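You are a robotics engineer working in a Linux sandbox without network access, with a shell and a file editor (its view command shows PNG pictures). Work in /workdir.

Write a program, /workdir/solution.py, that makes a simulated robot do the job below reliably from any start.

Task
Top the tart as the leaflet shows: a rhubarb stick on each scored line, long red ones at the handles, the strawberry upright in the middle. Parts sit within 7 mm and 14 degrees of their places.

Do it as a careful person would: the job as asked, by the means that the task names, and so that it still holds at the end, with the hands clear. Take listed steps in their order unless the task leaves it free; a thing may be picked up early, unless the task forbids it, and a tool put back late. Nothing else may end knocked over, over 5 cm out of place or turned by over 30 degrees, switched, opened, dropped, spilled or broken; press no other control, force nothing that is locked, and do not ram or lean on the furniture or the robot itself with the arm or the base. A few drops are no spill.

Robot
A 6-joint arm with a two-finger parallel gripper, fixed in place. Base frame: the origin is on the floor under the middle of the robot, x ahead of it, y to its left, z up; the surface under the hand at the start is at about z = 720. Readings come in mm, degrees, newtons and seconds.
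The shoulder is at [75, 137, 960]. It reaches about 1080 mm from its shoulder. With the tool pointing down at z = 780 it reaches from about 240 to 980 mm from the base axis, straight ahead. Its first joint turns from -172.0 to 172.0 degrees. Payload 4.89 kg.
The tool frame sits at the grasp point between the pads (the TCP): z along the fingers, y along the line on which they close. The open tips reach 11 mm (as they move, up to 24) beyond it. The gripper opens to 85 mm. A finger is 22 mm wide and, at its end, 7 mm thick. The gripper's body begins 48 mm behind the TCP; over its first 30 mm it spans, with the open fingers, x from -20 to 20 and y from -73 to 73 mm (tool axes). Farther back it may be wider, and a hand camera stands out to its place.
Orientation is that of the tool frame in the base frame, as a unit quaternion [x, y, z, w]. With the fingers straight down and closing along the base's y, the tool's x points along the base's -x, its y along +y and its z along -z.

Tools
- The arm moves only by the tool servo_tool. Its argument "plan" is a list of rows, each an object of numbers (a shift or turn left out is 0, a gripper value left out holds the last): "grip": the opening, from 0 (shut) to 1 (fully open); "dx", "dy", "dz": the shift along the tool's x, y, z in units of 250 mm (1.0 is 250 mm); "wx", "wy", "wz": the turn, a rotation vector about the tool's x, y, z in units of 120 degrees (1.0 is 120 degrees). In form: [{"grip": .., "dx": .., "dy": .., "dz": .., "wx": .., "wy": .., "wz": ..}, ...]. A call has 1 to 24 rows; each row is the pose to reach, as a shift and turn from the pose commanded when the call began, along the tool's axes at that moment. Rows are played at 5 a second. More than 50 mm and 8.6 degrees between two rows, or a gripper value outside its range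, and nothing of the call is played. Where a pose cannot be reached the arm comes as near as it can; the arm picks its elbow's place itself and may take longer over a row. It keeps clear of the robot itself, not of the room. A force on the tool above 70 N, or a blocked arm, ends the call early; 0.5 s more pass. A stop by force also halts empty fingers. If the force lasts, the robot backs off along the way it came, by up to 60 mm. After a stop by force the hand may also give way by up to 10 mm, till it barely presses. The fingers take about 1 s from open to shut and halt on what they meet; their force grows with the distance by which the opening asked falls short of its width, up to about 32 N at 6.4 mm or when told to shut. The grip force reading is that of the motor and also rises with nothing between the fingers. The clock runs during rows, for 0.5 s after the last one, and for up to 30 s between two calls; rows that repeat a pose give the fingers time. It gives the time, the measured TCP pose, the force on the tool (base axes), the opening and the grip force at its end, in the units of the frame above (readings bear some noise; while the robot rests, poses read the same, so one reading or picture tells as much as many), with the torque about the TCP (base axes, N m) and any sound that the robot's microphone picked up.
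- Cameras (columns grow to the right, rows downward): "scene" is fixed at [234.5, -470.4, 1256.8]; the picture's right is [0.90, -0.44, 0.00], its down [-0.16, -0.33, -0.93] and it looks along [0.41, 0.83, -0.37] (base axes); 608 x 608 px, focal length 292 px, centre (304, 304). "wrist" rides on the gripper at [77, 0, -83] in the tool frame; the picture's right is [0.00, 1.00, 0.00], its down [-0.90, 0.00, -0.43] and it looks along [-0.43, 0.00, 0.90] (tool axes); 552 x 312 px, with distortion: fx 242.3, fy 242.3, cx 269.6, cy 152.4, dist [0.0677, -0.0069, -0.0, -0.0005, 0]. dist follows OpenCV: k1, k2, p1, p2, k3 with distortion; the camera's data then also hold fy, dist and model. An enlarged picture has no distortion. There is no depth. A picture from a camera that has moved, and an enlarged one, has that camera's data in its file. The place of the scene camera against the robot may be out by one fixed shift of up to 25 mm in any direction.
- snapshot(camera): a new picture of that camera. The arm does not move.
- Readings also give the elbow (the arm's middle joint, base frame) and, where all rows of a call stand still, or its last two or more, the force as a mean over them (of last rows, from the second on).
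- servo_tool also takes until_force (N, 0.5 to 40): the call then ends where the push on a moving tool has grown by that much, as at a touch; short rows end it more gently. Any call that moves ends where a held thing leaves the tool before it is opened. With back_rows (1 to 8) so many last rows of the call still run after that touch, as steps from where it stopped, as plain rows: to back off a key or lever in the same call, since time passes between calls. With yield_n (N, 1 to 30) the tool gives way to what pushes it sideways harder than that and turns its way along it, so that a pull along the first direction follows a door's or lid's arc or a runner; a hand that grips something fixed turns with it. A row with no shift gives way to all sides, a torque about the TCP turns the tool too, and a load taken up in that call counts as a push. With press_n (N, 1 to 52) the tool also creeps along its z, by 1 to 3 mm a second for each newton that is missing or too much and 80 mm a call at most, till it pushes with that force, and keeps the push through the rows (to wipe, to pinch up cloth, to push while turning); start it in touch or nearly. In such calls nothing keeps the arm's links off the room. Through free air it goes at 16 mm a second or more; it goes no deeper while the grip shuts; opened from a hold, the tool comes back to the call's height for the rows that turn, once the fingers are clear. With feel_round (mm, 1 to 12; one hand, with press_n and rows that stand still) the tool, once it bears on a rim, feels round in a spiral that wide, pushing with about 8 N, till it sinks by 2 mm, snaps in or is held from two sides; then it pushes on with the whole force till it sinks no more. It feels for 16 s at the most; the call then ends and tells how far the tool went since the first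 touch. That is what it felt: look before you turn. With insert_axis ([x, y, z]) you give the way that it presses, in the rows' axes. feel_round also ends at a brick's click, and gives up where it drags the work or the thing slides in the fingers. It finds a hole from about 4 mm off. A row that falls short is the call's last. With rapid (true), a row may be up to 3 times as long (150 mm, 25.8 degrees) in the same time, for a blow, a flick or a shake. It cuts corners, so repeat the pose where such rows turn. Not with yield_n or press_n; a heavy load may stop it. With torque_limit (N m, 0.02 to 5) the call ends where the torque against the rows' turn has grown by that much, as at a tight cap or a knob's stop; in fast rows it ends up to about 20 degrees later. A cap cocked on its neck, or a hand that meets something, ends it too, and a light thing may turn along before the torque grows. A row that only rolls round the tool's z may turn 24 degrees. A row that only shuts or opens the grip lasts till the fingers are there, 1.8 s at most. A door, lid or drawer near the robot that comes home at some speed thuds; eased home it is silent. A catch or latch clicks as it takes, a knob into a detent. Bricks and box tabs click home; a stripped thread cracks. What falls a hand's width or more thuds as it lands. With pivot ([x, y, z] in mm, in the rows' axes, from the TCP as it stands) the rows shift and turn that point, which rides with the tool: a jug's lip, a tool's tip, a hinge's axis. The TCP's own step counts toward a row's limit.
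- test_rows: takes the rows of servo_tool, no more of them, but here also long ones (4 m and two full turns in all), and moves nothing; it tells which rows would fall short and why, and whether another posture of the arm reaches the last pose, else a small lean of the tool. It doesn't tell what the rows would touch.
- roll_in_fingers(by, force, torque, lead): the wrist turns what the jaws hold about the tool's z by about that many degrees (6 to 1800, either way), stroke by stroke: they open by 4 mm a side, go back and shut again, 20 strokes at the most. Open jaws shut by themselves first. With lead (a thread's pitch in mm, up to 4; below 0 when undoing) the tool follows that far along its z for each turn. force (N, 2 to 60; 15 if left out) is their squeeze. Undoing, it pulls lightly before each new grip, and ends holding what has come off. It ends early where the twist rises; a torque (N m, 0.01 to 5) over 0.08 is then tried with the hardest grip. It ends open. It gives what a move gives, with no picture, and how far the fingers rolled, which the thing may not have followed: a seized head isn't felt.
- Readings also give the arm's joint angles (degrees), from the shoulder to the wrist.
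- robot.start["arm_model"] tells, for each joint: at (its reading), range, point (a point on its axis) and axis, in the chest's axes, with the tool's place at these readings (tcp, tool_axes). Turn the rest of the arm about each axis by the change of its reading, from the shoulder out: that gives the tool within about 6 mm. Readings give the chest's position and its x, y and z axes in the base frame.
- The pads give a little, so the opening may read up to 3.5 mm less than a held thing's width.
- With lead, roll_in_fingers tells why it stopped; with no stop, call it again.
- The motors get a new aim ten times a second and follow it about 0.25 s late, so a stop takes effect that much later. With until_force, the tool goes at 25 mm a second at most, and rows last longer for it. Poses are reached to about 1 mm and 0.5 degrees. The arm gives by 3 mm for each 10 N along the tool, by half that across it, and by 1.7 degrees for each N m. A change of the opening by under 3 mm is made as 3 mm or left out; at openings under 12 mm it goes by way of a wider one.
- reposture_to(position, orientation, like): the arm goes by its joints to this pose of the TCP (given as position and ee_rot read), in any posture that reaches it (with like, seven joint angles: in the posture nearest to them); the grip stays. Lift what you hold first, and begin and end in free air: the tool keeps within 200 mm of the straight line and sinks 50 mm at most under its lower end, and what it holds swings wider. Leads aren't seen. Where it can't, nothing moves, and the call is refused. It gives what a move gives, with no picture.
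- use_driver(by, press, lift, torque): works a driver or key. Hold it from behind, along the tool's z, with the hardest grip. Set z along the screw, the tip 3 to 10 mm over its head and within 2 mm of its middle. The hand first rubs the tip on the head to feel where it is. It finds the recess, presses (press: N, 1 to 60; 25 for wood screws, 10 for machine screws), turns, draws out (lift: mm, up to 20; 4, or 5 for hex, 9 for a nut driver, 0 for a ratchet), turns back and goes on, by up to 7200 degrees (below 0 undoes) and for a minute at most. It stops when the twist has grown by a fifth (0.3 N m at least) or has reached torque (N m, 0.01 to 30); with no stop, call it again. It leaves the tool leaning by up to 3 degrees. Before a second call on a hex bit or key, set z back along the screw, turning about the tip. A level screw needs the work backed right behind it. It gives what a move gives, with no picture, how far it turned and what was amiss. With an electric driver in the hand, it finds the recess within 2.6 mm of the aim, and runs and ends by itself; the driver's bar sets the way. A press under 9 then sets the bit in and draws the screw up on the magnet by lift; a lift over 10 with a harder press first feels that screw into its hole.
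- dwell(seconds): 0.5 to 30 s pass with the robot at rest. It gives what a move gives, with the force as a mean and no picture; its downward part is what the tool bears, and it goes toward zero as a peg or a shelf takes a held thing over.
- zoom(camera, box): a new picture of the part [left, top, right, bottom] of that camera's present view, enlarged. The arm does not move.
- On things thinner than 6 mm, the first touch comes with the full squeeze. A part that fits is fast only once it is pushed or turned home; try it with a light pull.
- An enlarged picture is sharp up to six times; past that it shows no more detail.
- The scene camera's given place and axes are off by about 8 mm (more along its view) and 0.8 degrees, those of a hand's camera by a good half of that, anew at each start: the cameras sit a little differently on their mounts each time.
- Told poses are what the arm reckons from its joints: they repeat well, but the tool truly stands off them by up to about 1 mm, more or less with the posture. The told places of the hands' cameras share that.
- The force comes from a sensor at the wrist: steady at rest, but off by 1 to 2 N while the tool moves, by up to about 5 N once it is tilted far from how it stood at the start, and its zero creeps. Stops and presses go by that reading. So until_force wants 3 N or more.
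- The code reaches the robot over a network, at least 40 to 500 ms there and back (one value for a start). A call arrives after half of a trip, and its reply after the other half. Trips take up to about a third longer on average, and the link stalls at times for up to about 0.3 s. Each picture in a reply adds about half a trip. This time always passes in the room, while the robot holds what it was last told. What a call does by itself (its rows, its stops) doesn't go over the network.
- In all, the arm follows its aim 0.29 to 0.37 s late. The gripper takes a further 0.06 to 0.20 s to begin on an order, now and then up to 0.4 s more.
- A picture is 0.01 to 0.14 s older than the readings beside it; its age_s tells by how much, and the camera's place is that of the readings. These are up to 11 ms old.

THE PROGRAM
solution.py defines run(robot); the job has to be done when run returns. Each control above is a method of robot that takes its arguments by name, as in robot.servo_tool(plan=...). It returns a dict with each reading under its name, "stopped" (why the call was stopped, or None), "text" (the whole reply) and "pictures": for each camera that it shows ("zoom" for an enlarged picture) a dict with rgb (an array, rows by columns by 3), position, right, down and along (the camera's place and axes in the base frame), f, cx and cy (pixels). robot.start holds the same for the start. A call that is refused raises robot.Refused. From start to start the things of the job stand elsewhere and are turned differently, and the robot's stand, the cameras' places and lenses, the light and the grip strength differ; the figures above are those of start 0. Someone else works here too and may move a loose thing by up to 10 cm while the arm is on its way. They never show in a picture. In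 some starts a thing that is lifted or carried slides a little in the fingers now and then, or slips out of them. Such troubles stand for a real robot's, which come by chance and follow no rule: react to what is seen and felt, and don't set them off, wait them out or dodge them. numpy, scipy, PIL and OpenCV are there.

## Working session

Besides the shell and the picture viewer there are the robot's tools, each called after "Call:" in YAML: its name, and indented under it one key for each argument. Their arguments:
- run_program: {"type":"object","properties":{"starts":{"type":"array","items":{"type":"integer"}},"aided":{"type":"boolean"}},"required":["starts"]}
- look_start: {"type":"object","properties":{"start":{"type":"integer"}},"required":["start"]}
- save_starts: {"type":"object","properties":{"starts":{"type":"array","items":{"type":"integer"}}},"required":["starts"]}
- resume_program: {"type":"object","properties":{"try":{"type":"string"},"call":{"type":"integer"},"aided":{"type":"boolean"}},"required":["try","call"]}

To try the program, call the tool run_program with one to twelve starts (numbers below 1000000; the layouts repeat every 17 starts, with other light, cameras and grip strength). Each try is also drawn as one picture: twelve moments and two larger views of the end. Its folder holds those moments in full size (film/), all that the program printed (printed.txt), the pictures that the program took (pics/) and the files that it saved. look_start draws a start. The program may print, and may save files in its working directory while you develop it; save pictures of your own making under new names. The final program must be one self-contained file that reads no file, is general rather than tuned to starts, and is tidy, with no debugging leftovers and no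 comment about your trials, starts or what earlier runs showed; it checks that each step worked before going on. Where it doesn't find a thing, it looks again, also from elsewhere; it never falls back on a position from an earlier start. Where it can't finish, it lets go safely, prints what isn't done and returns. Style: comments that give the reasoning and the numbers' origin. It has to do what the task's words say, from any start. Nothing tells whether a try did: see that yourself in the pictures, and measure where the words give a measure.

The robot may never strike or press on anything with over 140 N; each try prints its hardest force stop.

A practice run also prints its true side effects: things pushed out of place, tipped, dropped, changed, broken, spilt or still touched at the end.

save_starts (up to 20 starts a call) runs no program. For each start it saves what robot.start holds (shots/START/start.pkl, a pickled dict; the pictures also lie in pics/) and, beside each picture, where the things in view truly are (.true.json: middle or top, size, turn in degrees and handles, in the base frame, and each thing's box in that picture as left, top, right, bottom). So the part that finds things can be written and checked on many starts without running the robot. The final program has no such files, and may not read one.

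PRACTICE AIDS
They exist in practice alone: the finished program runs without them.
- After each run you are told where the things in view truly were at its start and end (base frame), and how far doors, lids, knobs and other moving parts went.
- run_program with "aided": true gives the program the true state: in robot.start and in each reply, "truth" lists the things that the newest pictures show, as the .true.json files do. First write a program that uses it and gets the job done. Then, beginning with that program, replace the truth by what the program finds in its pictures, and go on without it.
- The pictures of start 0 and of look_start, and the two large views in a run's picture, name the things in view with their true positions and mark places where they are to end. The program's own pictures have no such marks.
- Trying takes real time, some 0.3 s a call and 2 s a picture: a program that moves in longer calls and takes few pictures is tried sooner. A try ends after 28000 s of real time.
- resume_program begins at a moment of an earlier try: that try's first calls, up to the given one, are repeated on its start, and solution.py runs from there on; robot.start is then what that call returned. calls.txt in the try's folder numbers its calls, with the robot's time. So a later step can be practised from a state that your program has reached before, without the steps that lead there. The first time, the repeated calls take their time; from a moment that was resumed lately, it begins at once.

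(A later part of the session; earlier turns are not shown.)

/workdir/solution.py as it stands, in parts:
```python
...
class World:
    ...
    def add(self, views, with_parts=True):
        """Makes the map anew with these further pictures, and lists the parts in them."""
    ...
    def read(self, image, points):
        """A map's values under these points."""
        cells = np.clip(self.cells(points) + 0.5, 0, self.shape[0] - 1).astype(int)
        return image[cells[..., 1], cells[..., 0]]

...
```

```bash
cd /workdir && sed -n 1020,1500p solution.py
```

```text
        lines = []
        for yaw in bearing(self.tart.p - self.open_air.mean(0)) + np.arange(-45, 45, 0.25):
            counts, limits = np.histogram(edge @ heading(yaw), np.arange(-600, -140, 2))
            counts = counts[1:] + counts[:-1]
            lines.append((counts.max(), yaw, limits[counts.argmax()]))
        count, yaw, front = max(lines)
        if count * CELL > 350 and len(self.views) > 1:
            # Behind that edge, pieces of the top may be parted by the length of a stick.
            top = joined_to_dish(agreed & ((self.grid - self.tart.p) @ heading(yaw) > front), 70)
            self.strip = -150 * heading(yaw)[:2]          # as far as a leaning hand overhangs
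        self.table = convex(cv2.findNonZero(top.astype(np.uint8)), self.shape)
        return blue

    def _find_boards(self):
        """Sets self.boards, the white rectangles beside the dish, and returns what each view sees of them."""
        views, grid = self.views, self.grid + BOARD_HEIGHT * UP
        white = [view.sample(white_pixels(view), grid) > 0.5 for view in views]
        blue = [view.sample(table_pixels(view), grid) > 0.5 for view in views]
        looked = np.sum([view.sample(view.clear, grid) > 0.5 for view in views], 0)
        whiter = np.sum(white, 0) > np.maximum(0.5 * looked, np.sum(blue, 0))
        whiter = opened(whiter & grown(self.table, -4) & (self.radius > 135), 10)
        self.boards = np.zeros(self.shape, bool)
        for outline in cv2.findContours(whiter.astype(np.uint8), cv2.RETR_EXTERNAL, cv2.CHAIN_APPROX_NONE)[0]:
            rectangle = cv2.minAreaRect(outline)
            area = convex(cv2.boxPoints(rectangle), self.shape)
            # With parts on it a board is four fifths white, the printed leaflet half at most.
            if min(rectangle[1]) * CELL > 120 and whiter[area].mean() > 0.65 and self.radius[area].min() < 300:
                self.boards |= area
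        return [w & self.boards for w in white]

    def facing(self, roughly):
        """The bearing across the table that is nearest to `roughly`. The edges of table, boards and
        leaflet all run square to it, so four times their angle is the same for them all."""
        total = 0
        for view in self.views:
            dy, dx = np.gradient(cv2.GaussianBlur(view.sample(table_pixels(view), self.grid), (0, 0), 2.5))
            slopes = (dx + 1j * dy)[grown(view.sample(view.clear, self.grid) > 0.99, -16) & (self.radius < 450)]
            total += np.sum(np.abs(slopes) ** 2 * np.exp(4j * np.angle(slopes)))
        return roughly + wrap(np.degrees(np.angle(total)) / 4 - roughly, 90)

    def cells(self, points):
        return (np.asarray(points)[..., :2] - self.origin) / CELL

    def read(self, image, points):
        """A map's values under these points."""
        cells = np.clip(self.cells(points) + 0.5, 0, self.shape[0] - 1).astype(int)
        return image[cells[..., 1], cells[..., 0]]

    def level(self, point):
        return float(self.read(self.floor, point))

    def on_tart(self, point, margin=0):
        return self.read(self.radius, point) < CRUST_RADII[1] + margin

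    def spot(self, view):
        """The parts in a picture. Printed ones and other red things have no table, board or filling round them."""
        rows, columns = np.mgrid[:view.height, :view.width]
        under = view.on_plane(np.stack([columns, rows], -1), self.table_z + BOARD_HEIGHT)
        ground = (table_pixels(view) | white_pixels(view) & self.read(self.boards, under)
                  | self.read(self.radius < 140, under))
        others = (skin(view, "pink") > 0) | (skin(view, "green") > 0) | ~view.clear
        parts = []
        for part in spot_parts(view, self.level, [part for part in self.parts if part.placed]):
            around = part.pose.p + ring(SIZE[part.kind][0] / 2 + 10, 0, 36)[None]
            share = view.sample(ground & ~others, around).sum() / max(view.sample(~others, around).sum(), 1)
            if share > 0.35 and self.read(self.near_table, part.pose.p):
                parts.append(part)
        return parts

    def merge(self, spotted):
        """Adds parts to the list. Of two that lie on the same spot, the better fit stays."""
        for new in spotted:
            rivals = [old for old in self.parts if old.overlaps(new)]
            if all(old.quality < new.quality for old in rivals):
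                self.parts = [old for old in self.parts if old not in rivals] + [new]

    def observe(self, view):
        """Brings the list of loose parts up to date with a newer picture."""
        spotted = self.spot(view)
        for old in [part for part in self.parts if not part.placed]:
            same = [new for new in spotted if old.overlaps(new) and (old.kind == "green") == (new.kind == "green")]
            if same:
                new = max(same, key=lambda part: part.quality)
                spotted.remove(new)
                if new.quality > min(old.quality - 0.1, 0.7):
                    old.kind, old.pose, old.quality = new.kind, new.pose, new.quality
            elif in_full_view(view, old.kind, old.pose) and cover(view, old.kind, old.pose) < 0.4:
                self.parts.remove(old)
        self.parts += [new for new in spotted if not any(old.overlaps(new) for old in self.parts)]

    def drop_doubles(self, part, views):
        """A stick that leans may have been listed twice, at two heights. Once it is measured, this
        forgets the loose parts of which its pictures show nothing else."""
        for other in [other for other in self.parts if other is not part and not other.placed]:
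            covers = [cover(view, other.kind, other.pose, part) for view in views
                      if in_full_view(view, other.kind, other.pose)]
            if covers and max(covers) < 0.2:
                self.parts.remove(other)

    def free_spots(self, without):
        """Up to three places on a board or the table with level, empty ground round them, far from tall things."""
        heights = self.obstacles(without)[0]
        level = cv2.morphologyEx(heights, cv2.MORPH_GRADIENT, disc(1)) == 0
        free = level & self.table & self.known & (self.radius > 150) & (heights < self.table_z + BOARD_HEIGHT + 2)
        room, headroom = (CELL * cv2.distanceTransform(mask.astype(np.uint8), cv2.DIST_L2, 5)
                          for mask in (free, self.fixed == 0))
        score = np.minimum(room, 48) + 0.15 * np.minimum(headroom, 160) - 0.03 * self.radius
        score[room <= 30] = -np.inf                       # a long stick reaches 27 mm from its middle
        spots = []
        while len(spots) < 3 and np.isfinite(score.max()):
            spot = self.grid.reshape(-1, 3)[score.argmax()]
            spots.append(np.r_[spot[:2], self.level(spot)])
            score[np.linalg.norm(self.grid - spot, axis=-1) < 90] = -np.inf
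        return spots

    def ground(self, without):
        """The height map of the table, the boards, the tart and all parts but one."""
        heights = self.floor.copy()
        for part in self.parts:
            if part is not without:
                footprint = convex(self.cells(part.corners), self.shape)
                heights[footprint] = np.maximum(heights[footprint], part.corners[:, 2].max())
        return heights

    def obstacles(self, without=None):
        """Three height maps of all but one part, with ever wider margins."""
        ground = self.ground(without)
        return [np.maximum(fixed, cv2.dilate(ground, disc(mm / CELL)) + up)
                for fixed, (mm, up) in zip(self._fixed_with_margins, ((0, 0.8), (4, 0.8), (12, 10)))]

    def fit(self, part, views):
        """Fits the part to close pictures of it. Returns the share of its outline that fits, its
        pose, and the log odds by which its roll beats any other.

        On even ground it can only lie flat, and most lie right way up, so other poses have to
        fit clearly better. One picture can't tell a tilt from a change of place."""
        kind, ground = part.kind, self.ground(part)
        levels = {self.level(part.pose.p), *self.read(self.floor, part.corners)}
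        around = part.surroundings(5)
        uneven = np.ptp(self.read(ground, around)) > 3 or not self.read(self.table, around).all()
        lowest, highest = cv2.erode(ground, disc(2)), cv2.dilate(ground, disc(2))

        def flat(axes, place, favour):
            sight = views[0].position - place
            for level in levels:
                start = resting(kind, axes, np.r_[place[:2], level])
                start.p[:2] += sight[:2] * (start.p[2] - place[2]) / sight[2]      # stay on the line of sight
                yield favour, *fit_outline(views, kind, start, FLAT)

        def merit(fit):
            # It can neither be sunk into the ground nor float above it.
            favour, score, pose = fit
            points = pose.apply(np.vstack([CORNERS[kind] * [share, 1, 1] for share in (1, 0.7, 0.4, 0.1)]))
            sunk = (self.read(lowest, points) - points[:, 2]).max()
            afloat = (points[:, 2] - self.read(highest, points)).min()
            return score + favour - 0.04 * np.clip(max(sunk, afloat) - 1.5, 0, 8)

        upright = turn(UP, bearing(part.pose.axes[:, 0]))
        fits = list(flat(upright, part.pose.p, 0.05))
        if max(score for _, score, _ in fits) < 0.88:
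            # Toppled, or on end. A stick on end looks like a piece of one that lies, so that fits too easily.
            tipped, favour = (turn(X_AXIS, BERRY_FLANK), -0.05) if kind == "strawberry" else (turn(Y_AXIS, 90), -0.2)
            for yaw in range(0, 360, 45 if kind == "strawberry" else 90):
                fits += flat(turn(UP, yaw) @ tipped, part.pose.p, favour)
            if len(views) > 1 and uneven:
                # These all look much the same in the first picture: nearer or farther, and tilted towards it.
                nearest = max(fits, key=lambda fit: fit[0] + fit[1])[2]
                sight = unit(views[0].position - nearest.p)
                for nearer, tilt in product((0, -14, 14), (0, -25, 25, -50, 50)):
                    tilted = turn(np.cross(sight, nearest.axes[:, 0]), tilt) @ nearest.axes
                    fits.append((-0.02, *fit_outline(views, kind, Pose(nearest.p + nearer * sight, tilted), FREE)))
        _, score, pose = max(fits, key=merit)
        if kind == "strawberry" or abs(pose.axes[2, 0]) > 0.9:
            return score, pose, np.inf

        axis, roll, certainty = find_roll(views, kind, pose, uneven)
        rest = min(RESTING_ROLLS, key=lambda rest: abs(wrap(rest - roll)))
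        off = abs(wrap(rest - roll))                  # one picture may misjudge the roll by 15 degrees
        level = turn(UP, bearing(axis.axes[:, 0])) @ turn(X_AXIS, rest if off < 20 else roll)
        fits = list(flat(level, pose.p, 0.05 * (off < 10)))
        if len(views) > 1 and (uneven or off >= 10):
            start = Pose(pose.p, axis.axes @ turn(X_AXIS, roll))
            fits.append((0, *fit_outline(views, kind, start, (20, 20, 20, 0.03, 40, 40), start.axes)))
        return *max(fits, key=merit)[1:], certainty


# --------------------------------------------------------------------------- planning

BERRY_WIDTH = 27.0    # as the pads read it
STAND_OFF = 42.0      # above a grip or a place: clears the 29 mm strawberry

# (roll, cost) for setting a part down on a free spot. The hand can turn a part by about 100 degrees
# in one grip. Let go at a tilt, a stick falls flat from up to 50 degrees, the strawberry from 36.
STICK_STOPS = ((0, 8), (15, 9), (-15, 9), (30, 10), (-30, 10), (87, 16), (-102, 16), (-177, 24))
BERRY_STOPS = ((0, 8), (12, 9), (24, 10), (BERRY_FLANK, 16))
CANTS = (12, -12, 24, -24)      # of the pads against a part, where square ones won't do


class Grip:
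    """One way of taking a part: the tool's pose, the width between the pads (as the part lies, and
    once it is square to them), the opening with which the fingers come, and from which direction."""

    def __init__(self, part, tool, widths, opening, down, cost):
        self.tool, self.opening, self.cost = tool, opening, cost
        self.width, self.square_width = widths
        self.above = tool.shifted(-STAND_OFF * down)
        self.in_hand = tool.inverse() * part.pose


def grips(part, cants):
    """Grips by the sides, by the ends, or by back and underside, with the tool leaning about the
    line on which the fingers close, and the pads canted against the part by each of `cants`.
    Deep, centred, upright and untried ones cost least."""
    axes, berry, half = part.pose.axes, part.kind == "strawberry", SIZE[part.kind][0] / 2
    middle = part.pose.apply([0, 0, -5 * berry])      # where it is widest
    if not berry:
        ways = [sign * axis for axis in axes.T for sign in (1, -1)]
    elif axes[2, 2] > 0.9:
        ways = [heading(yaw) for yaw in range(0, 360, 30)]
    else:
        ways = [sign * unit(np.cross(UP, axes[:, 2])) for sign in (1, -1)]
    for closing, cant in product(ways, cants):
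        if abs(closing[2]) > 0.6:
            continue
        down = unit(closing * closing[2] - UP)
        upright = np.column_stack([np.cross(closing, down), closing, down]) @ turn(X_AXIS, cant)
        square = np.degrees(np.arctan2(-axes[:, 2] @ upright[:, 0], -axes[:, 2] @ upright[:, 2]))
        widths = [BERRY_WIDTH if berry else np.ptp(part.corners @ way) for way in (upright[:, 1], closing)]
        lengthwise = not berry and abs(closing @ axes[:, 0]) < 0.9
        # How far the tips go past the part's middle, and how far the pads sit off it sideways.
        if berry:
            depths, offsets, slacks = (4.5, 3), (0, -4, 4), (20, 10)
        elif lengthwise:
            far, very_end = half - 9, half + 2
            depths, slacks = (5.8, 3.6, 1.5), (12, 7)
            offsets = (0, -far / 2, far / 2, -far, far, -very_end, very_end)
        else:
            depths, offsets, slacks = (5.8, 3, 0.5, -2), (0, -4, 4), (12, 7)
        for pitch in {*range(-60, 61, 10), round(float(np.clip(square, -60, 60)), 1)}:
            tool = upright @ turn(Y_AXIS, pitch)
            lean = angle_between(tool[:, 2], -UP)
            failures = sum(angle_of(tool @ failed.T) < 15 for failed in part.failed_grips)
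            core_x, _, core_z = np.outer(axes[:, 0] @ tool, np.arange(0.5 - half, half))
            for depth, offset, slack in product(depths, offsets, slacks):
                # How much of the 22 mm pads meets its flanks, 3 mm above its core. A short hold is a last resort.
                hold = np.sum((np.abs(core_x - offset) < 11) & (core_z < depth + 3)) if lengthwise else 22
                place = middle + tool @ [offset, 0, depth - tip_reach(widths[0])]
                cost = (0.03 * lean + 0.2 * (depths[0] - depth) + 0.08 * abs(offset) + 0.15 * (slacks[0] - slack)
                        + 0.05 * abs(cant) + 2.5 * failures + 10 * (hold < 11))
                if hold > 2:
                    yield Grip(part, Pose(place, tool), widths, widths[0] + slack, upright[:, 2], cost)


class Plan:
    """A grip, and the pose in which the part is then set down: in its slot, or on a free spot."""

    def __init__(self, grip, goal, final, cost):
        self.grip, self.goal, self.final, self.cost = grip, goal, final, cost


class Planner:
    """Finds grips, places and ways that keep the hand clear, with one part left out of the map."""

    def __init__(self, arm, world, part=None):
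        self.arm, self.world, self.part = arm, world, part
        self.maps = world.obstacles(part)

    def _surface(self, pose, opening, load=None):
        """Points on the hand, its load and the wrist; None if the arm doesn't reach that pose."""
        housings, reachable = self.arm.wrist(pose)
        if not reachable:
            return None
        points = hand_points(round(opening)) if load is None else np.vstack([hand_points(round(opening)), load])
        return np.vstack([pose.apply(points), *(housings[:, None] + WRIST_BALLS)])

    def room(self, pose, opening, load=None):
        """0 if the hand can't be there; 1 to 3 for the widest margin that it keeps."""
        points = self._surface(pose, opening, load)
        for margins, heights in enumerate(self.maps):
            if points is None or (self.world.read(heights, points) > points[:, 2]).any():
                return margins
        return 3

    def doubtful_points(self):
        """Of the grips that only clutter stands in the way of, the least hindered is chosen. Returns
        the points of hand and wrist that the map puts inside that clutter, or None."""
        best, ground = (np.inf, None), self.world.ground(self.part) + 1
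        for grip in grips(self.part, (0, *CANTS)):
            points = self._surface(grip.tool, grip.opening)
            if points is not None and self.arm.wrist(grip.above)[1]:
                depths = self.world.read(self.maps[0], points) - points[:, 2]
                inside, cost = points[depths > 0], depths.clip(0).sum() + 30 * grip.cost
                if (cost < best[0] and 0 < depths.max() < CLUTTER_HEIGHT            # deeper is a wall
                        and (self.world.read(ground, inside) < inside[:, 2]).all()):
                    best = (cost, inside)
        return best[1]

    def _cramp(self, tool, above, *openings):
        """The cost of working at this pose for want of room."""
        least = 3
        for pose, opening in [(tool, opening) for opening in openings] + [(above, openings[0])]:
            least = min(least, self.room(pose, opening))
            if not least:
                return np.inf
        return 1.2 * (least == 1)

    def _roll(self, a, b):
        return 0.002 * abs(self.arm.swing_and_roll(a)[1] - self.arm.swing_and_roll(b)[1])

    def plan(self, slot):
        """The cheapest way to bring the part into `slot`, or else nearer to it: onto a free
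        spot and, as far as the wrist allows, turned right way up. None if it can't be taken.
        Canted pads may roll the part or squeeze it out, so they are kept for where reach or
        room is short; on the tart, for when nothing else has helped."""
        plan = self._plan(slot, (0,))
        if plan or self.part.failures < 2 and self.world.on_tart(self.part.pose.p):
            return plan
        return self._plan(slot, CANTS)

    def _plan(self, slot, cants):
        part, berry = self.part, self.part.kind == "strawberry"
        spots = self.world.free_spots(part)
        aims = []                                   # (cost, in its slot, poses that differ only in place and yaw)
        if slot is not None:
            yaws = range(0, 360, 30 if berry else 180)
            aims.append((0, True, [Pose(slot.p, turn(UP, yaw) @ slot.axes) for yaw in yaws]))
        tilt = angle_between(part.pose.axes[:, 2], UP)
        for roll, cost in BERRY_STOPS if berry else STICK_STOPS:
            # Nothing is gained by putting it back as it was.
            useful = [spot for spot in spots if abs(roll) < tilt - 30 or np.linalg.norm(spot - part.pose.p) > 45]
            poses = [resting(part.kind, turn(UP, yaw) @ turn(X_AXIS, roll), spot)
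                     for spot in useful for yaw in range(0, 360, 30)]
            aims += [(cost, False, poses)] * bool(poses)

        options = []
        for grip in grips(part, cants):
            to_tool, tip = grip.in_hand.inverse(), finger_sections(grip.width)[0]
            tips = to_tool.apply(np.vstack([section_corners(tip, 1), section_corners(tip, -1)]))
            for cost, final, poses in aims:
                lean = angle_between(poses[0].axes @ to_tool.axes[:, 2], -UP)
                lowest = (tips @ poses[0].axes.T)[:, 2].min() - (CORNERS[part.kind] @ poses[0].axes.T)[:, 2].min()
                # On the tart there is room for the fingers only at a stick's sides.
                by_the_sides = berry or abs(to_tool.axes[1, 1]) > 0.95
                if lean < (32 if final and not berry else 62) and lowest > 1 and (by_the_sides or not final):
                    options.append((grip.cost + cost + 0.04 * lean, grip, final, poses))
        options.sort(key=lambda option: option[0])

        best, at_pick = Plan(None, None, False, np.inf), {}
        for cost, grip, final, poses in options:
            if cost > best.cost - 0.05:
                break
            if grip not in at_pick:
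                at_pick[grip] = self._cramp(grip.tool, grip.above, grip.opening, grip.width)
                if np.isfinite(at_pick[grip]):
                    at_pick[grip] += self._roll(self.arm.aim, grip.tool)
            cost += at_pick[grip]
            for goal in poses if cost < best.cost else ():
                tool = goal * grip.in_hand.inverse()
                total = cost + self._roll(grip.tool, tool)
                if total < best.cost:
                    total += self._cramp(tool, tool.shifted(STAND_OFF * UP), grip.width + 7, grip.width)
                if total < best.cost:
                    best = Plan(grip, goal, final, total)
        return best if best.grip else None

    def route(self, goal, opening, load=None):
        """A way to `goal` with as much room as can be had: straight, or by poses above the two
        ends, nearer to the robot, or nearer to the tart, over which the air is free. It is a list
        of (poses, cramped), or None if there is no way."""
        start, hub = self.arm.aim, self.world.tart.p + 200 * UP
        # The map errs on the tight side, so a hand that starts in a tight place may feel its way out.
        hemmed_in = self.room(start, opening, load) < 2

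        def exits(pose):
            inward = (hub - pose.p) * [1, 1, 0]
            raised = pose.shifted(35 * UP)
            aside = [[pose.shifted(inward * min(1, mm / max(np.linalg.norm(inward), 1)) + 35 * UP)] for mm in (40, 130)]
            high = pose.at_height(max(raised.p[2], self.world.table_z + CLUTTER_HEIGHT + 60))
            nearer = raised.shifted(80 * UP - 130 * heading(self.arm.azimuth(pose.p)))
            return [[], [raised], *aside, [raised, Pose(hub, pose.axes)], [raised, nearer], [high]]

        @lru_cache(maxsize=None)
        def leg(a, b):
            cost, least = 0.0, 3
            for pose in self.arm.line(a, b, step=12, step_angle=4):
                room = self.room(pose, opening, load)
                leaving = hemmed_in and np.linalg.norm(pose.p - start.p) < 55 and pose.p[2] > start.p[2] - 15
                if room == 0 and not leaving:
                    return np.inf, None
                cost += (30, 5, 0.7, 0)[room]
                least = min(least, room)
                if load is not None:                    # what slips out here could fall off the table
                    cost += 1.5 * self.world.read(self.world.near_edge, pose.apply(load.mean(0)))
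            path = self.arm.line(a, b, step=(5, 5, 22, 40)[least], step_angle=(3, 3, 6, 7.5)[least])
            return cost + len(path), (path, least < 2)

        best = (np.inf, None)
        for out, back in product(exits(start), exits(goal)):
            stops = [start, *out, *back[::-1], goal]
            if sum(np.linalg.norm(a.p - b.p) / 40 + 1 for a, b in zip(stops, stops[1:])) < best[0]:
                costs, legs = zip(*(leg(a, b) for a, b in zip(stops, stops[1:])))
                if sum(costs) < best[0]:
                    best = (sum(costs), legs)
        return best[1]


# --------------------------------------------------------------------------- the job

SEARCHES = ((0, 0), (70, 45), (-70, -45))       # shift along the table and turn of the camera


class Stuck(Exception):
    """The job can't be carried on."""


class Slot:
    """Where one part belongs."""

    def __init__(self, tart, kind, angle, radius):
        self.kind, self.angle = kind, angle
        self.pose = resting(kind, turn(UP, angle) @ tart.axes, tart.apply(radius * heading(angle)))
        self.part = None
        self.tries = self.misses = 0

    def __str__(self):
        if self.kind == "strawberry":
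            return "the strawberry"
        return f"the {self.kind} stick {self.angle} degrees from the handle"

    def error(self, pose):
        """How far a part in this pose is from its place: mm and degrees."""
        off = self.pose.inverse() * pose
        twist = 0 if self.kind == "strawberry" else wrap(bearing(off.axes[:, 0]), 180)
        return np.linalg.norm(off.p), np.hypot(twist, angle_between(off.axes[:, 2], UP))

    def accept(self, part):
        """Counts the part as placed if it lies well within the 7 mm and 14 degrees allowed. At
        first the limit is the 4 mm gap to its neighbours; after two misses it is eased."""
        mm, degrees = self.error(part.pose)
        share = 0.5 if self.misses < 2 else 0.75
        if part.kind == self.kind and mm < 7 * share and degrees < 14 * share:
            self.part, part.placed = part, True
        return part.placed


def leaflet_slots(tart):
    """In the leaflet's order. The radii are the middles of the scored lines; 0 degrees is at a handle."""
    rings = (("pink", 30, 37.0), ("red", 0, 82.5), ("green", 30, 82.5))
    return [Slot(tart, "strawberry", 0, 0)] + [Slot(tart, kind, first + 60 * k, radius)
                                               for kind, first, radius in rings for k in range(6)]


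class Job:
    def __init__(self, robot):
        self.robot = robot
        self.arm = Arm(robot)
        self.eye = Eye(self.arm)
        self.world = None
        self.pattern = None             # of the filling
        self.facing = 0.0               # the bearing across the table
        self.slots = []
        self.vain_searches = dict.fromkeys(CORNERS, 0)
        self.held = None                # the part in the hand and its grip

    # ---- getting about

    def go(self, pose, opening=None):
        """Travels to `pose`, with the held part or else ending with that opening, and feels its
        way where there is little room. Returns whether it got there."""
        arm, part, load = self.arm, None, None
        if self.held:
            part, grip = self.held
            load = grip.in_hand.apply(CORNERS[part.kind])
        planner = Planner(arm, self.world, part)
        narrow, wide = sorted([arm.opening, arm.opening if self.held else opening])
        # The fingers move on the way, unless one of its ends has too little room for that.
        tight = wide - narrow > 3 and min(planner.room(end, wide) for end in (arm.aim, pose)) < 2
        legs = planner.route(pose, narrow if tight else wide, load)
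        if legs is None:
            return False
        if tight:
```

```bash
cd /workdir && sed -n 1500,1981p solution.py
```

```text
        if tight:
            arm.set_opening(narrow)
        for cramped, group in groupby(legs, key=lambda leg: leg[1]):
            path = [pose for poses, _ in group for pose in poses]
            if not arm.play(path, None if tight else opening, **({"until_force": 8} if cramped else {})):
                return False
        if tight:
            arm.set_opening(opening)
        return True

    def go_above(self, point, distance, opening=0.0, turn_by=0):
        """Aims the camera at `point` from as straight above as reach and room allow."""
        planner, routes = Planner(self.arm, self.world), 0
        inward = unit((self.world.tart.p - point) * [1, 1, 0])
        choices = product((0, 50, 100), (15, 5, -5, -15), (1, 0.8), (0, -35, 35))
        for shift, pitch, scale, more in sorted(choices, key=lambda c: c[0] / 4 - c[1] - 60 * c[2] + abs(c[3]) / 2):
            pose = self.eye.aimed_at(point + shift * inward, scale * distance, self.facing + turn_by + more, pitch)
            if routes < 4 and planner.room(pose, opening) == 3:
                routes += 1
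                if self.go(pose, opening):
                    return True
        return False

    # ---- the first look round

    def tart_guesses(self):
        """Where the tart may be: where a camera sees something like it, or else amid the green sticks,
        which lie on both sides of it. The arm may hide it, so both cameras look again once that has moved."""
        below = np.r_[self.arm.shoulder[:2], NOMINAL_TABLE + FILLING_DEPTH]
        grid = level_grid(below, 900, 5, below[2])
        in_reach = np.linalg.norm(grid - below, axis=-1) < 900
        for _ in range(2):
            for view in (View(self.robot.snapshot(camera="scene")["pictures"]["scene"]), self.eye.look()):
                yield from tart_candidates(view, below, 1100)[:1]
                green = grid[in_reach & (view.sample(view.clear * skin(view, "green"), grid) > 0)]
                if len(green):
                    yield green.mean(0)

    def grope(self, pose):
        """Goes to `pose` with no map: up first, over all that stands on the table, and feeling for walls."""
        arm = self.arm
        path = arm.through([arm.aim.at_height(max(arm.aim.p[2], pose.p[2] - 20)), pose])
        # Such a call also ends where the robot is in its own way. A plain one slides past that.
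        if not (arm.play(path, 0, until_force=12) or arm.reading["stopped"] or arm.blocked):
            arm.move(pose, opening=0, step=6, step_angle=3)

    def find_tart(self):
        """Looks at each guess from above till one proves to be the tart, and maps the table round it."""
        arm, eye = self.arm, self.eye
        open_air = np.vstack([arm.shoulder + ring(200, 0), arm.pose.p])       # the shoulder sweeps that ring

        def look_at(point):
            poses = [eye.aimed_at(point, 420, arm.azimuth(point), pitch) for pitch in (12, 4, -4, -12, -20)]
            for pose in [pose for pose in poses if arm.wrist(pose)[1]][:1]:
                self.grope(pose)
            view = eye.look()
            return view, next(iter(tart_candidates(view, point, 450)), None)

        for guess in self.tart_guesses():
            view, centre = look_at(guess)
            if centre is not None and np.linalg.norm(centre - guess) > 80:
                view, centre = look_at(centre)
            round_wrist = arm.wrist(arm.pose)[0][0] + ring(100, 0)
            if centre is not None and self.survey(view, centre, np.vstack([open_air, round_wrist])):
                return
        raise Stuck("the tart was not found")

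    def survey_points(self, shift=0):
        """Two rows along the table, before and behind the boards' middles."""
        across, along = heading(self.facing), heading(self.facing + 90)
        return [self.world.tart.p + a * across + (b + shift) * along
                for a, b in ((-150, 0), (-170, 210), (70, 200), (90, 0), (60, -240), (-90, -430), (-170, -220))]

    def survey(self, view, centre, open_air):
        """Maps the table, then measures the camera's mounting and the tart's frame. Returns
        False if what lies at `centre` isn't a scored tart."""
        arm, eye = self.arm, self.eye
        filling = level_grid(centre, 60, 3, centre[2])
        clear = view.sample(view.clear, filling) > 0.99
        eye.cast = [np.median(view.sample(view.colour[i], filling)[clear]) - FILLING_COLOUR[i] for i in (0, 1)]
        views = [view.corrected(None, eye.cast)]
        self.world = World(Pose(centre, np.eye(3)), open_air).add(views, with_parts=False)
        self.facing = self.world.facing(arm.azimuth(centre))
        for number, point in enumerate(self.survey_points()):
            if self.go_above(point, 360):
                views.append(eye.look())
            if number in (0, 3, 6):                   # each new map frees the way to the next views
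                self.world = World(self.world.tart, open_air).add(views, with_parts=False)

        # Turned views tell the camera's shift across, leaning ones its shift along its sight.
        planner, close = Planner(arm, self.world), []
        for further in (0, 40):
            for turn_by, distance, pitch in ((-95, 250, 15), (-80, 190, -15), (0, 200, -15),
                                             (60, 190, -15), (80, 250, 15), (0, 260, 15)):
                poses = [eye.aimed_at(centre, distance + further + more, self.facing + turn_by, share * pitch)
                         for more, share in ((0, 1), (30, 1), (30, 0.5), (60, 0))]
                pose = next((pose for pose in poses if planner.room(pose, FULL_OPENING) == 3), None)
                if pose and self.go(pose, FULL_OPENING):
                    close.append(eye.look())
            found = calibrate(close[-6:], centre) if len(close) > 2 else None
            if found and found[2] < 0.8:
                fix, centre[2], _ = found
                views, close = ([view.corrected(fix, eye.cast) for view in group] for group in (views, close))
                frames = filter(None, (read_scored_lines(view, centre) for view in close[::-1]))
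                tart = next(filter(None, (turned_to_handles(frame, views + close) for frame in frames)), None)
                if tart:
                    eye.fix, self.pattern = fix, filling_pattern(close[-6:], tart)
                    self.world = World(tart, open_air).add(views)
                    self.slots = leaflet_slots(tart)
                    return True
        return False

    def look_round(self, point, turn_by=0):
        """Brings the parts round `point` up to date. The picture also mends the map, whose gaps
        may be why a part was missed or seemed out of reach."""
        if self.go_above(point, 310, turn_by=turn_by):
            view = self.eye.look()
            self.world.add([view], with_parts=False).observe(view)

    def look_through(self, points):
        """The map makes each thing as tall as the lowest line of sight over it, which is often much
        too tall. A picture that shows the table behind these points proves them to be free air.
        Returns whether a place for such a picture was reached."""
        world, planner, places = self.world, Planner(self.arm, self.world), []
        points = np.vstack([point + ring(15, -10, 4) for point in points])
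        for side, out, up in product(range(0, 360, 20), (100, 170, 240, 310), (120, 190, 260)):
            camera = points.mean(0) + out * heading(side) + up * UP
            if all(np.linalg.norm(camera - view.position) > 70 for view in world.views):
                sights = points - camera
                rays = np.linspace(points, camera + sights * (world.table_z - camera[2]) / sights[:, 2:], 40)
                # The higher a line of sight leaves the clutter, the likelier it is to get past it.
                heights = np.where(world.read(world.fixed, rays) > 0, rays[..., 2], points[:, 2]).min(0)
                bare = world.read(world.known & world.table & (world.radius > 150), rays[-1])
                places.append((np.mean(bare * (heights - world.table_z)), camera, side + 180))
        routes = 0
        for merit, camera, yaw in sorted(places, key=lambda place: -place[0]):
            for turn_by, pitch in product((0, 45, -45, 90, -90), (0, -20, 20)) if merit > 0 else ():
                pose = self.eye.tool_pose(camera, yaw + turn_by, pitch)
                view = self.eye.view_from(pose, 0)
                if routes < 4 and planner.room(pose, 0) == 3 and view.sample(view.clear, points[None]).mean() > 0.9:
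                    routes += 1
                    if self.go(pose, 0):
                        world.add([self.eye.look()], with_parts=False)
                        return True
                    break
        return False

    def search(self, kind):
        """Looks over the table again, each time from other places, till a part of that kind turns up."""
        if self.vain_searches[kind] < len(SEARCHES):
            shift, turn_by = SEARCHES[self.vain_searches[kind]]
            for point in self.survey_points(shift):
                self.look_round(point, turn_by)
                if any(part.kind == kind and not part.placed and not part.failures for part in self.world.parts):
                    return
            self.vain_searches[kind] += 1

    # ---- taking a part

    def side_view(self, part, yaw, opening, earlier=()):
        """A close picture of the part from about 30 degrees to one side of a camera that looks
        towards `yaw`, and from another side than the `earlier` ones; or None."""
        planner, choices, routes = Planner(self.arm, self.world, part), [], 0
        for turn_by, pitch, side, height in product((0, -45, 45, -90, 90, 180), (0, -20, 20), (1, -1), (170, 220)):
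            sight = side * 0.55 * heading(yaw + turn_by + 90) + np.tan(np.radians(pitch - 11)) * heading(yaw + turn_by)
            camera = part.pose.p + height * (UP + sight)
            rays = np.linspace(part.corners + 3 * UP, camera, 50)
            hidden = (self.world.read(planner.maps[0], rays) > rays[..., 2] + 1).any(0).mean()
            alike = sum(max(0, 25 - angle_between(UP + sight, view.position - part.pose.p)) for view in earlier)
            cost = (0.01 * abs(turn_by) + 0.03 * abs(pitch) + 0.01 * height + 8 * hidden + 0.2 * alike
                    + 0.002 * np.linalg.norm(camera - self.world.tart.p))
            choices.append((cost, self.eye.tool_pose(camera, yaw + turn_by, pitch)))
        for _, pose in sorted(choices, key=lambda choice: choice[0]):
            if (routes < 4 and planner.room(pose, opening) == 3
                    and in_full_view(self.eye.view_from(pose, opening), part.kind, part.pose)):
                routes += 1
                if self.go(pose, opening):
                    return self.eye.close_up(part.surroundings(32))
        return None

    def measure(self, part, views):
        """Fits the part to its close pictures. Returns False if they don't all show it in one place."""
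        score, pose, certainty = self.world.fit(part, views)
        # A true fit has over half of its outline on an edge. Half of it may be hidden, but not all.
        found = score > 0.42 and all(cover(view, part.kind, pose) > 0.35 for view in views)
        if found:
            part.pose, part.certainty = pose, certainty
            self.world.drop_doubles(part, views)
        return found

    def approach(self, part, slot):
        """Looks at the part from at least two sides and ends above it. Returns the plan, or None if
        the part isn't as it was thought to be, can't be taken, or proves to lie in `slot` already."""
        def new_plan():
            return Planner(self.arm, self.world, part).plan(slot.pose if slot else None)

        kind, plan = part.kind, new_plan()
        yaw = self.arm.swing_and_roll(plan.grip.tool)[1] if plan else self.facing
        views = [self.side_view(part, yaw, plan.grip.opening if plan else 30)]
        if not views[0]:
            return None
        self.world.observe(views[0])
        if part not in self.world.parts or part.kind != kind:
            return None
        fitted = self.measure(part, views)
        for _ in range(3 if fitted else 0):
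            points = None if new_plan() else Planner(self.arm, self.world, part).doubtful_points()
            if points is None or not self.look_through(points):
                break
        for _ in range(7):
            plan, view = new_plan(), None
            # One more picture from the side, if the part seems impossible to take or its pose is in
            # doubt. Odds of e^5 are 150 to 1.
            if len(views) < 4 and (not plan or (part.certainty < 5 if len(views) > 1 else not fitted)):
                view = self.side_view(part, yaw, plan.grip.opening if plan else 30, views)
            if not view:
                if not plan:
                    if slot:            # if it is only a little off its place, it had better stay
                        slot.misses += 1
                        slot.accept(part)
                    return None
                off = self.arm.aim.inverse() * plan.grip.above
                there = len(views) > 1 and np.linalg.norm(off.p) < 14 and angle_of(off.axes) < 12
                if not there and not self.go(plan.grip.above, plan.grip.opening):
                    part.failed_grips.append(plan.grip.tool.axes)
                    continue
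                # Two grips can be so even that each further look would favour the other.
                if there or len(views) > 4:
                    return None if slot and slot.accept(part) else plan
                view = self.eye.close_up(part.surroundings(14))
            views.append(view)
            if not self.measure(part, views) or slot and part.certainty > 5 and slot.accept(part):
                return None
        return None

    def holds(self):
        """Whether the part that was gripped is still in the hand."""
        (part, grip), arm = self.held, self.arm
        if abs(arm.opening - grip.width) > 3.5:
            return False
        # The motor reads up to 0.3 N on nothing, which is too near the light grip on the strawberry.
        return (arm.reading["grip_force"] > 0.7 or part.kind == "strawberry"
                and cover(self.eye.look(), part.kind, arm.pose * grip.in_hand) > 0.6)

    def pinch(self):
        """Closes lightly on the strawberry. Asked for a millimetre under its width, the jaws may
        press with 20 N and crush it, so they close in by fifths of a millimetre till they press
        with ten times its weight. They obey no change under 3 mm, so each step starts wider."""
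        arm, asked = self.arm, BERRY_WIDTH + 1
        for _ in range(22):
            arm.set_opening(asked + 3.3)
            arm.set_opening(asked)
            if arm.reading["grip_force"] >= 0.8:
                return
            asked = max(asked - 0.2, arm.opening - 1)

    def squeeze(self, grip):
        """Closes on a stick. Asked for 5 mm under its width, the jaws press with about 20 N."""
        self.arm.set_opening(grip.width - 5)
        if max(self.arm.opening, grip.square_width) < grip.width - 2:       # canted pads have rolled it square
            grip.width = grip.square_width
            self.arm.set_opening(grip.width - 6)

    def take(self, part, grip):
        """Closes on the part and lifts it a little. Returns whether it is in the hand."""
        arm, back = self.arm, grip.above.p - grip.tool.p
        if abs(arm.opening - grip.opening) > 2:
            arm.set_opening(grip.opening)
        free = np.array(arm.reading["force"])
        touched = arm.feel([(grip.tool.shifted(0.7 * back), 5), (grip.tool, 4)], 5)
        if touched and not arm.blocked and np.linalg.norm(arm.reading["force"] - free) < 2:   # it only brushed by
            touched = arm.feel([(grip.tool, 2)], 4)
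        if np.linalg.norm(arm.pose.p - grip.tool.p) > (2.5 if touched else 4):
            arm.move(arm.aim.shifted(back), step=15)
            return False
        if part.kind == "strawberry":
            self.pinch()
        else:
            self.squeeze(grip)
        self.held = (part, grip)
        if self.holds() and arm.move(arm.aim.shifted(0.35 * back), step=10) and self.holds():
            return True
        self.held = None
        arm.set_opening(grip.opening)
        arm.move(arm.aim.shifted(back), step=15)
        return False

    # ---- setting it down

    def seen_in_hand(self, part, in_hand):
        """The part's pose in the tool frame, from a picture. The pads fix its place across them and
        two of its turns, but it can slide between them. They hide a stick's sides, not its ends."""
        part.pose = self.arm.pose * in_hand
        view = self.eye.close_up(part.surroundings(14))
        tool = self.arm.pose            # as of the picture
        part.pose = tool * in_hand
        score, pose = fit_outline([view], part.kind, part.pose, (5, 0.3, 0.6, 0.2, 0.8, 0.2), tool.axes, ends_only=True)
        seen = tool.inverse() * pose
        return Pose(seen.p * [1, 0, 1], in_hand.axes) if score > 0.3 else in_hand

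    def lower(self, tool):
        """Lowers the held part till it touches. Returns how far above `tool` that was."""
        arm = self.arm
        arm.feel([(tool.shifted(25 * UP), 5), (tool.shifted(5 * UP), 3.5), (tool.shifted(-3.5 * UP), 0.9)], 3)
        if arm.pose.p[2] > tool.p[2] + 2 and not arm.blocked:       # the force reading may have been noise
            arm.feel([(tool.shifted(-3.5 * UP), 1.0)], 3)
        return arm.pose.p[2] - tool.p[2]

    def release(self):
        (_, grip), self.held = self.held, None
        self.arm.set_opening(min(grip.opening, grip.width + 8))
        self.arm.move(self.arm.aim.shifted((STAND_OFF + 6) * UP), step=15)

    def set_down(self, part, plan):
        """Carries the held part to its goal and lets go of it there. Returns whether that worked."""
        in_hand = plan.grip.in_hand
        above = (plan.goal * in_hand.inverse()).shifted(STAND_OFF * UP)
        arrived = any(self.holds() and self.go(above) for _ in range(2))
        for _ in range(2):
            if not arrived or not self.holds():
                break
            in_hand = self.seen_in_hand(part, in_hand)
            # Touching down much too early means that it has met a neighbour or the crust.
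            if self.lower(plan.goal * in_hand.inverse()) < 8:
                part.pose, part.failures, part.failed_grips = plan.goal, 0, []
                self.release()
                return True
            arrived = not self.arm.blocked and self.arm.move(above, step=15)
        self.put_aside()
        return False

    def put_aside(self):
        """Gets rid of any part in the hand as gently as it can: on a free spot, or else where the hand is."""
        if not self.held or not self.holds():
            self.held = None
            return
        arm, (part, grip) = self.arm, self.held
        for spot in self.world.free_spots(part):
            tool = resting(part.kind, arm.aim.axes @ grip.in_hand.axes, spot) * grip.in_hand.inverse()
            if self.go(tool.shifted(STAND_OFF * UP)):
                break
        below = (arm.aim * grip.in_hand).apply(CORNERS[part.kind])[:, 2].min() - self.world.level(arm.aim.p)
        arm.feel([(arm.aim.shifted(-(below + 3) * UP), 2.5)], 3)
        self.release()

    # ---- checking

    def check(self, slot, part, view):
        """Marks the part as placed if the picture shows it in the slot, and as loose if not."""
        if part.placed:                 # it can't have rolled over without leaving its place
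            score, pose = fit_outline([view], part.kind, part.pose, FLAT)
        else:
            score, pose, _ = self.world.fit(part, [view])
        slot.part, part.placed = None, False
        if score > 0.45:
            part.pose = pose
            slot.accept(part)
        slot.misses += not part.placed
        return part.placed

    def follow_tart(self, view):
        """If the picture shows that the dish has been pushed, moves the slots and their parts along."""
        world, old = self.world, self.world.tart
        new = locate_tart(view, self.pattern, old)
        # Either limit makes 2 mm at the outer slots, which is twice what a picture may be off.
        if new and (np.linalg.norm(new.p - old.p) > 2 or angle_of(new.axes @ old.axes.T) > 1.4):
            for thing in self.slots + [slot.part for slot in self.slots if slot.part]:
                thing.pose = new * old.inverse() * thing.pose
            world.tart = new
            world.add([view], with_parts=False)
            # Parts that rode along may have been taken for strays meanwhile.
            world.parts = [part for part in world.parts if part.placed or not world.on_tart(part.pose.p)]

    def inspect(self):
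        """Checks the dish and every placed part from above, and looks for strays. A picture's edge
        cuts off one rim of the dish, so it takes two at least, from different sides."""
        unchecked, looks = [slot for slot in self.slots if slot.part], 0
        for turn_by in (0, 90, -90):
            if not self.go_above(self.world.tart.p, 270, FULL_OPENING, turn_by):
                continue
            whole, looks = self.eye.look(), looks + 1
            self.follow_tart(whole)
            visible = [slot for slot in unchecked if in_full_view(whole, slot.kind, slot.pose)]
            while visible:
                view = self.eye.close_up(visible[-1].part.surroundings(45))
                for slot in {visible[-1], *(slot for slot in visible if in_full_view(view, slot.kind, slot.pose))}:
                    self.check(slot, slot.part, view)
                    visible.remove(slot)
                    unchecked.remove(slot)
            self.world.observe(whole)
            if looks > 1 and not unchecked:
                return

    # ---- the work

    def in_the_way(self, part):
        """The nearest neighbour that can be taken away to make room, or None. An open finger
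        needs some 15 mm, and that neighbour may need as much itself."""
        near = [other for other in self.world.parts if other is not part and other.failures < 2]
        near = sorted((other for other in near if part.gap(other) < 30), key=part.gap)
        return next((other for other in near if Planner(self.arm, self.world, other).plan(None)), None)

    def choose(self, slot):
        """The next move for this slot's sake: a part, and its slot or None for a free spot. Parts
        that have strayed onto the tart come first, then the best of the right kind; where that
        can't be taken, a neighbour has to go. Gives no part if it is time to search."""
        loose = [part for part in self.world.parts if not part.placed]
        strays = [part for part in loose if part.failures < 3 and self.world.on_tart(part.pose.p)]
        wanted = [part for part in loose if part.kind == slot.kind]

        def cost(part):
            return 200 * part.failures - 300 * part.quality + np.linalg.norm(part.pose.p - slot.pose.p)

        part, goal = min(strays or wanted, key=cost, default=None), slot
        if part is None:
            return None, None
        if self.world.on_tart(part.pose.p):
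            empty = [other for other in self.slots if other.kind == part.kind and not other.part]
            goal = min(empty, key=lambda other: np.linalg.norm(other.pose.p - part.pose.p), default=None)
        if part.failures > 1 or part.failures and not Planner(self.arm, self.world, part).plan(goal and goal.pose):
            if neighbour := self.in_the_way(part):
                part.failures = 1
                return neighbour, None
        return (None, None) if part.failures > 1 and slot.tries % 3 == 0 else (part, goal)

    def work_on(self, wanted):
        """One move towards filling the `wanted` slot."""
        part, slot = self.choose(wanted)
        if part is None:
            self.search(wanted.kind)
            return
        if part.placed:
            next(other for other in self.slots if other.part is part).part, part.placed = None, False
        plan = self.approach(part, slot)
        if part.placed:
            return
        if not plan or not self.take(part, plan.grip):
            part.failures += 1
            part.failed_grips += [plan.grip.tool.axes] if plan else []
            mishaps = [part.pose.p]
        elif not self.set_down(part, plan):
            self.world.parts.remove(part)
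            mishaps = [self.arm.pose.at_height(self.world.table_z).p, plan.goal.p]
        elif plan.final:
            view = self.eye.close_up(part.surroundings(14))
            well = tart_in_place(view, self.pattern, self.world.tart) and self.check(slot, part, view)
            mishaps = [] if well else [slot.pose.p]
        else:
            mishaps = []
        # Something has moved or fallen there. On the tart it may have pushed other parts.
        for mishap in mishaps:
            if not self.world.on_tart(mishap, 20):
                self.look_round(mishap)
        if any(self.world.on_tart(mishap, 20) for mishap in mishaps):
            self.inspect()

    def run(self):
        self.find_tart()
        for _ in range(3):
            while slot := next((slot for slot in self.slots if not slot.part and slot.tries < 10), None):
                slot.tries += 1
                self.work_on(slot)
            self.inspect()
            to_be_had = {part.kind for part in self.world.parts if not part.placed}
            to_be_had |= {kind for kind, count in self.vain_searches.items() if count < len(SEARCHES)}
            again = [slot for slot in self.slots if not slot.part and slot.kind in to_be_had]
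            if not again:
                return
            for slot in again:
                slot.tries = 4


def run(robot):
    job = Job(robot)
    try:
        job.run()
    except Exception as trouble:        # whatever it was, the hand must not be left holding a part
        print("Stopped:", repr(trouble))
        with suppress(robot.Refused):
            job.put_aside()
    missing = [str(slot) for slot in job.slots if not slot.part] if job.slots else ["everything"]
    print("Not done: " + "; ".join(missing) if missing else "The tart is topped.")
```

```bash
cd /workdir && python3 - <<'E'
import ast,re
src=open('solution.py').read()
t=ast.parse(src)
names=set()
for n in ast.walk(t):
    if isinstance(n,(ast.FunctionDef,ast.ClassDef)): names.add(n.name)
    if isinstance(n,ast.Assign):
        for tg in n.targets:
            for x in ast.walk(tg):
                if isinstance(x,ast.Name) and x.id.isupper(): names.add(x.id)
                if isinstance(x,ast.Attribute): names.add(x.attr)
    if isinstance(n,(ast.Import,ast.ImportFrom)):
        for a in n.names: names.add(a.asname or a.name)
print([n for n in names if len(re.findall(r'\b'+re.escape(n)+r'\b',src))<2])
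E
cp solution.py tmp/final_045.py
```

```text
['__mul__', '__str__']
```

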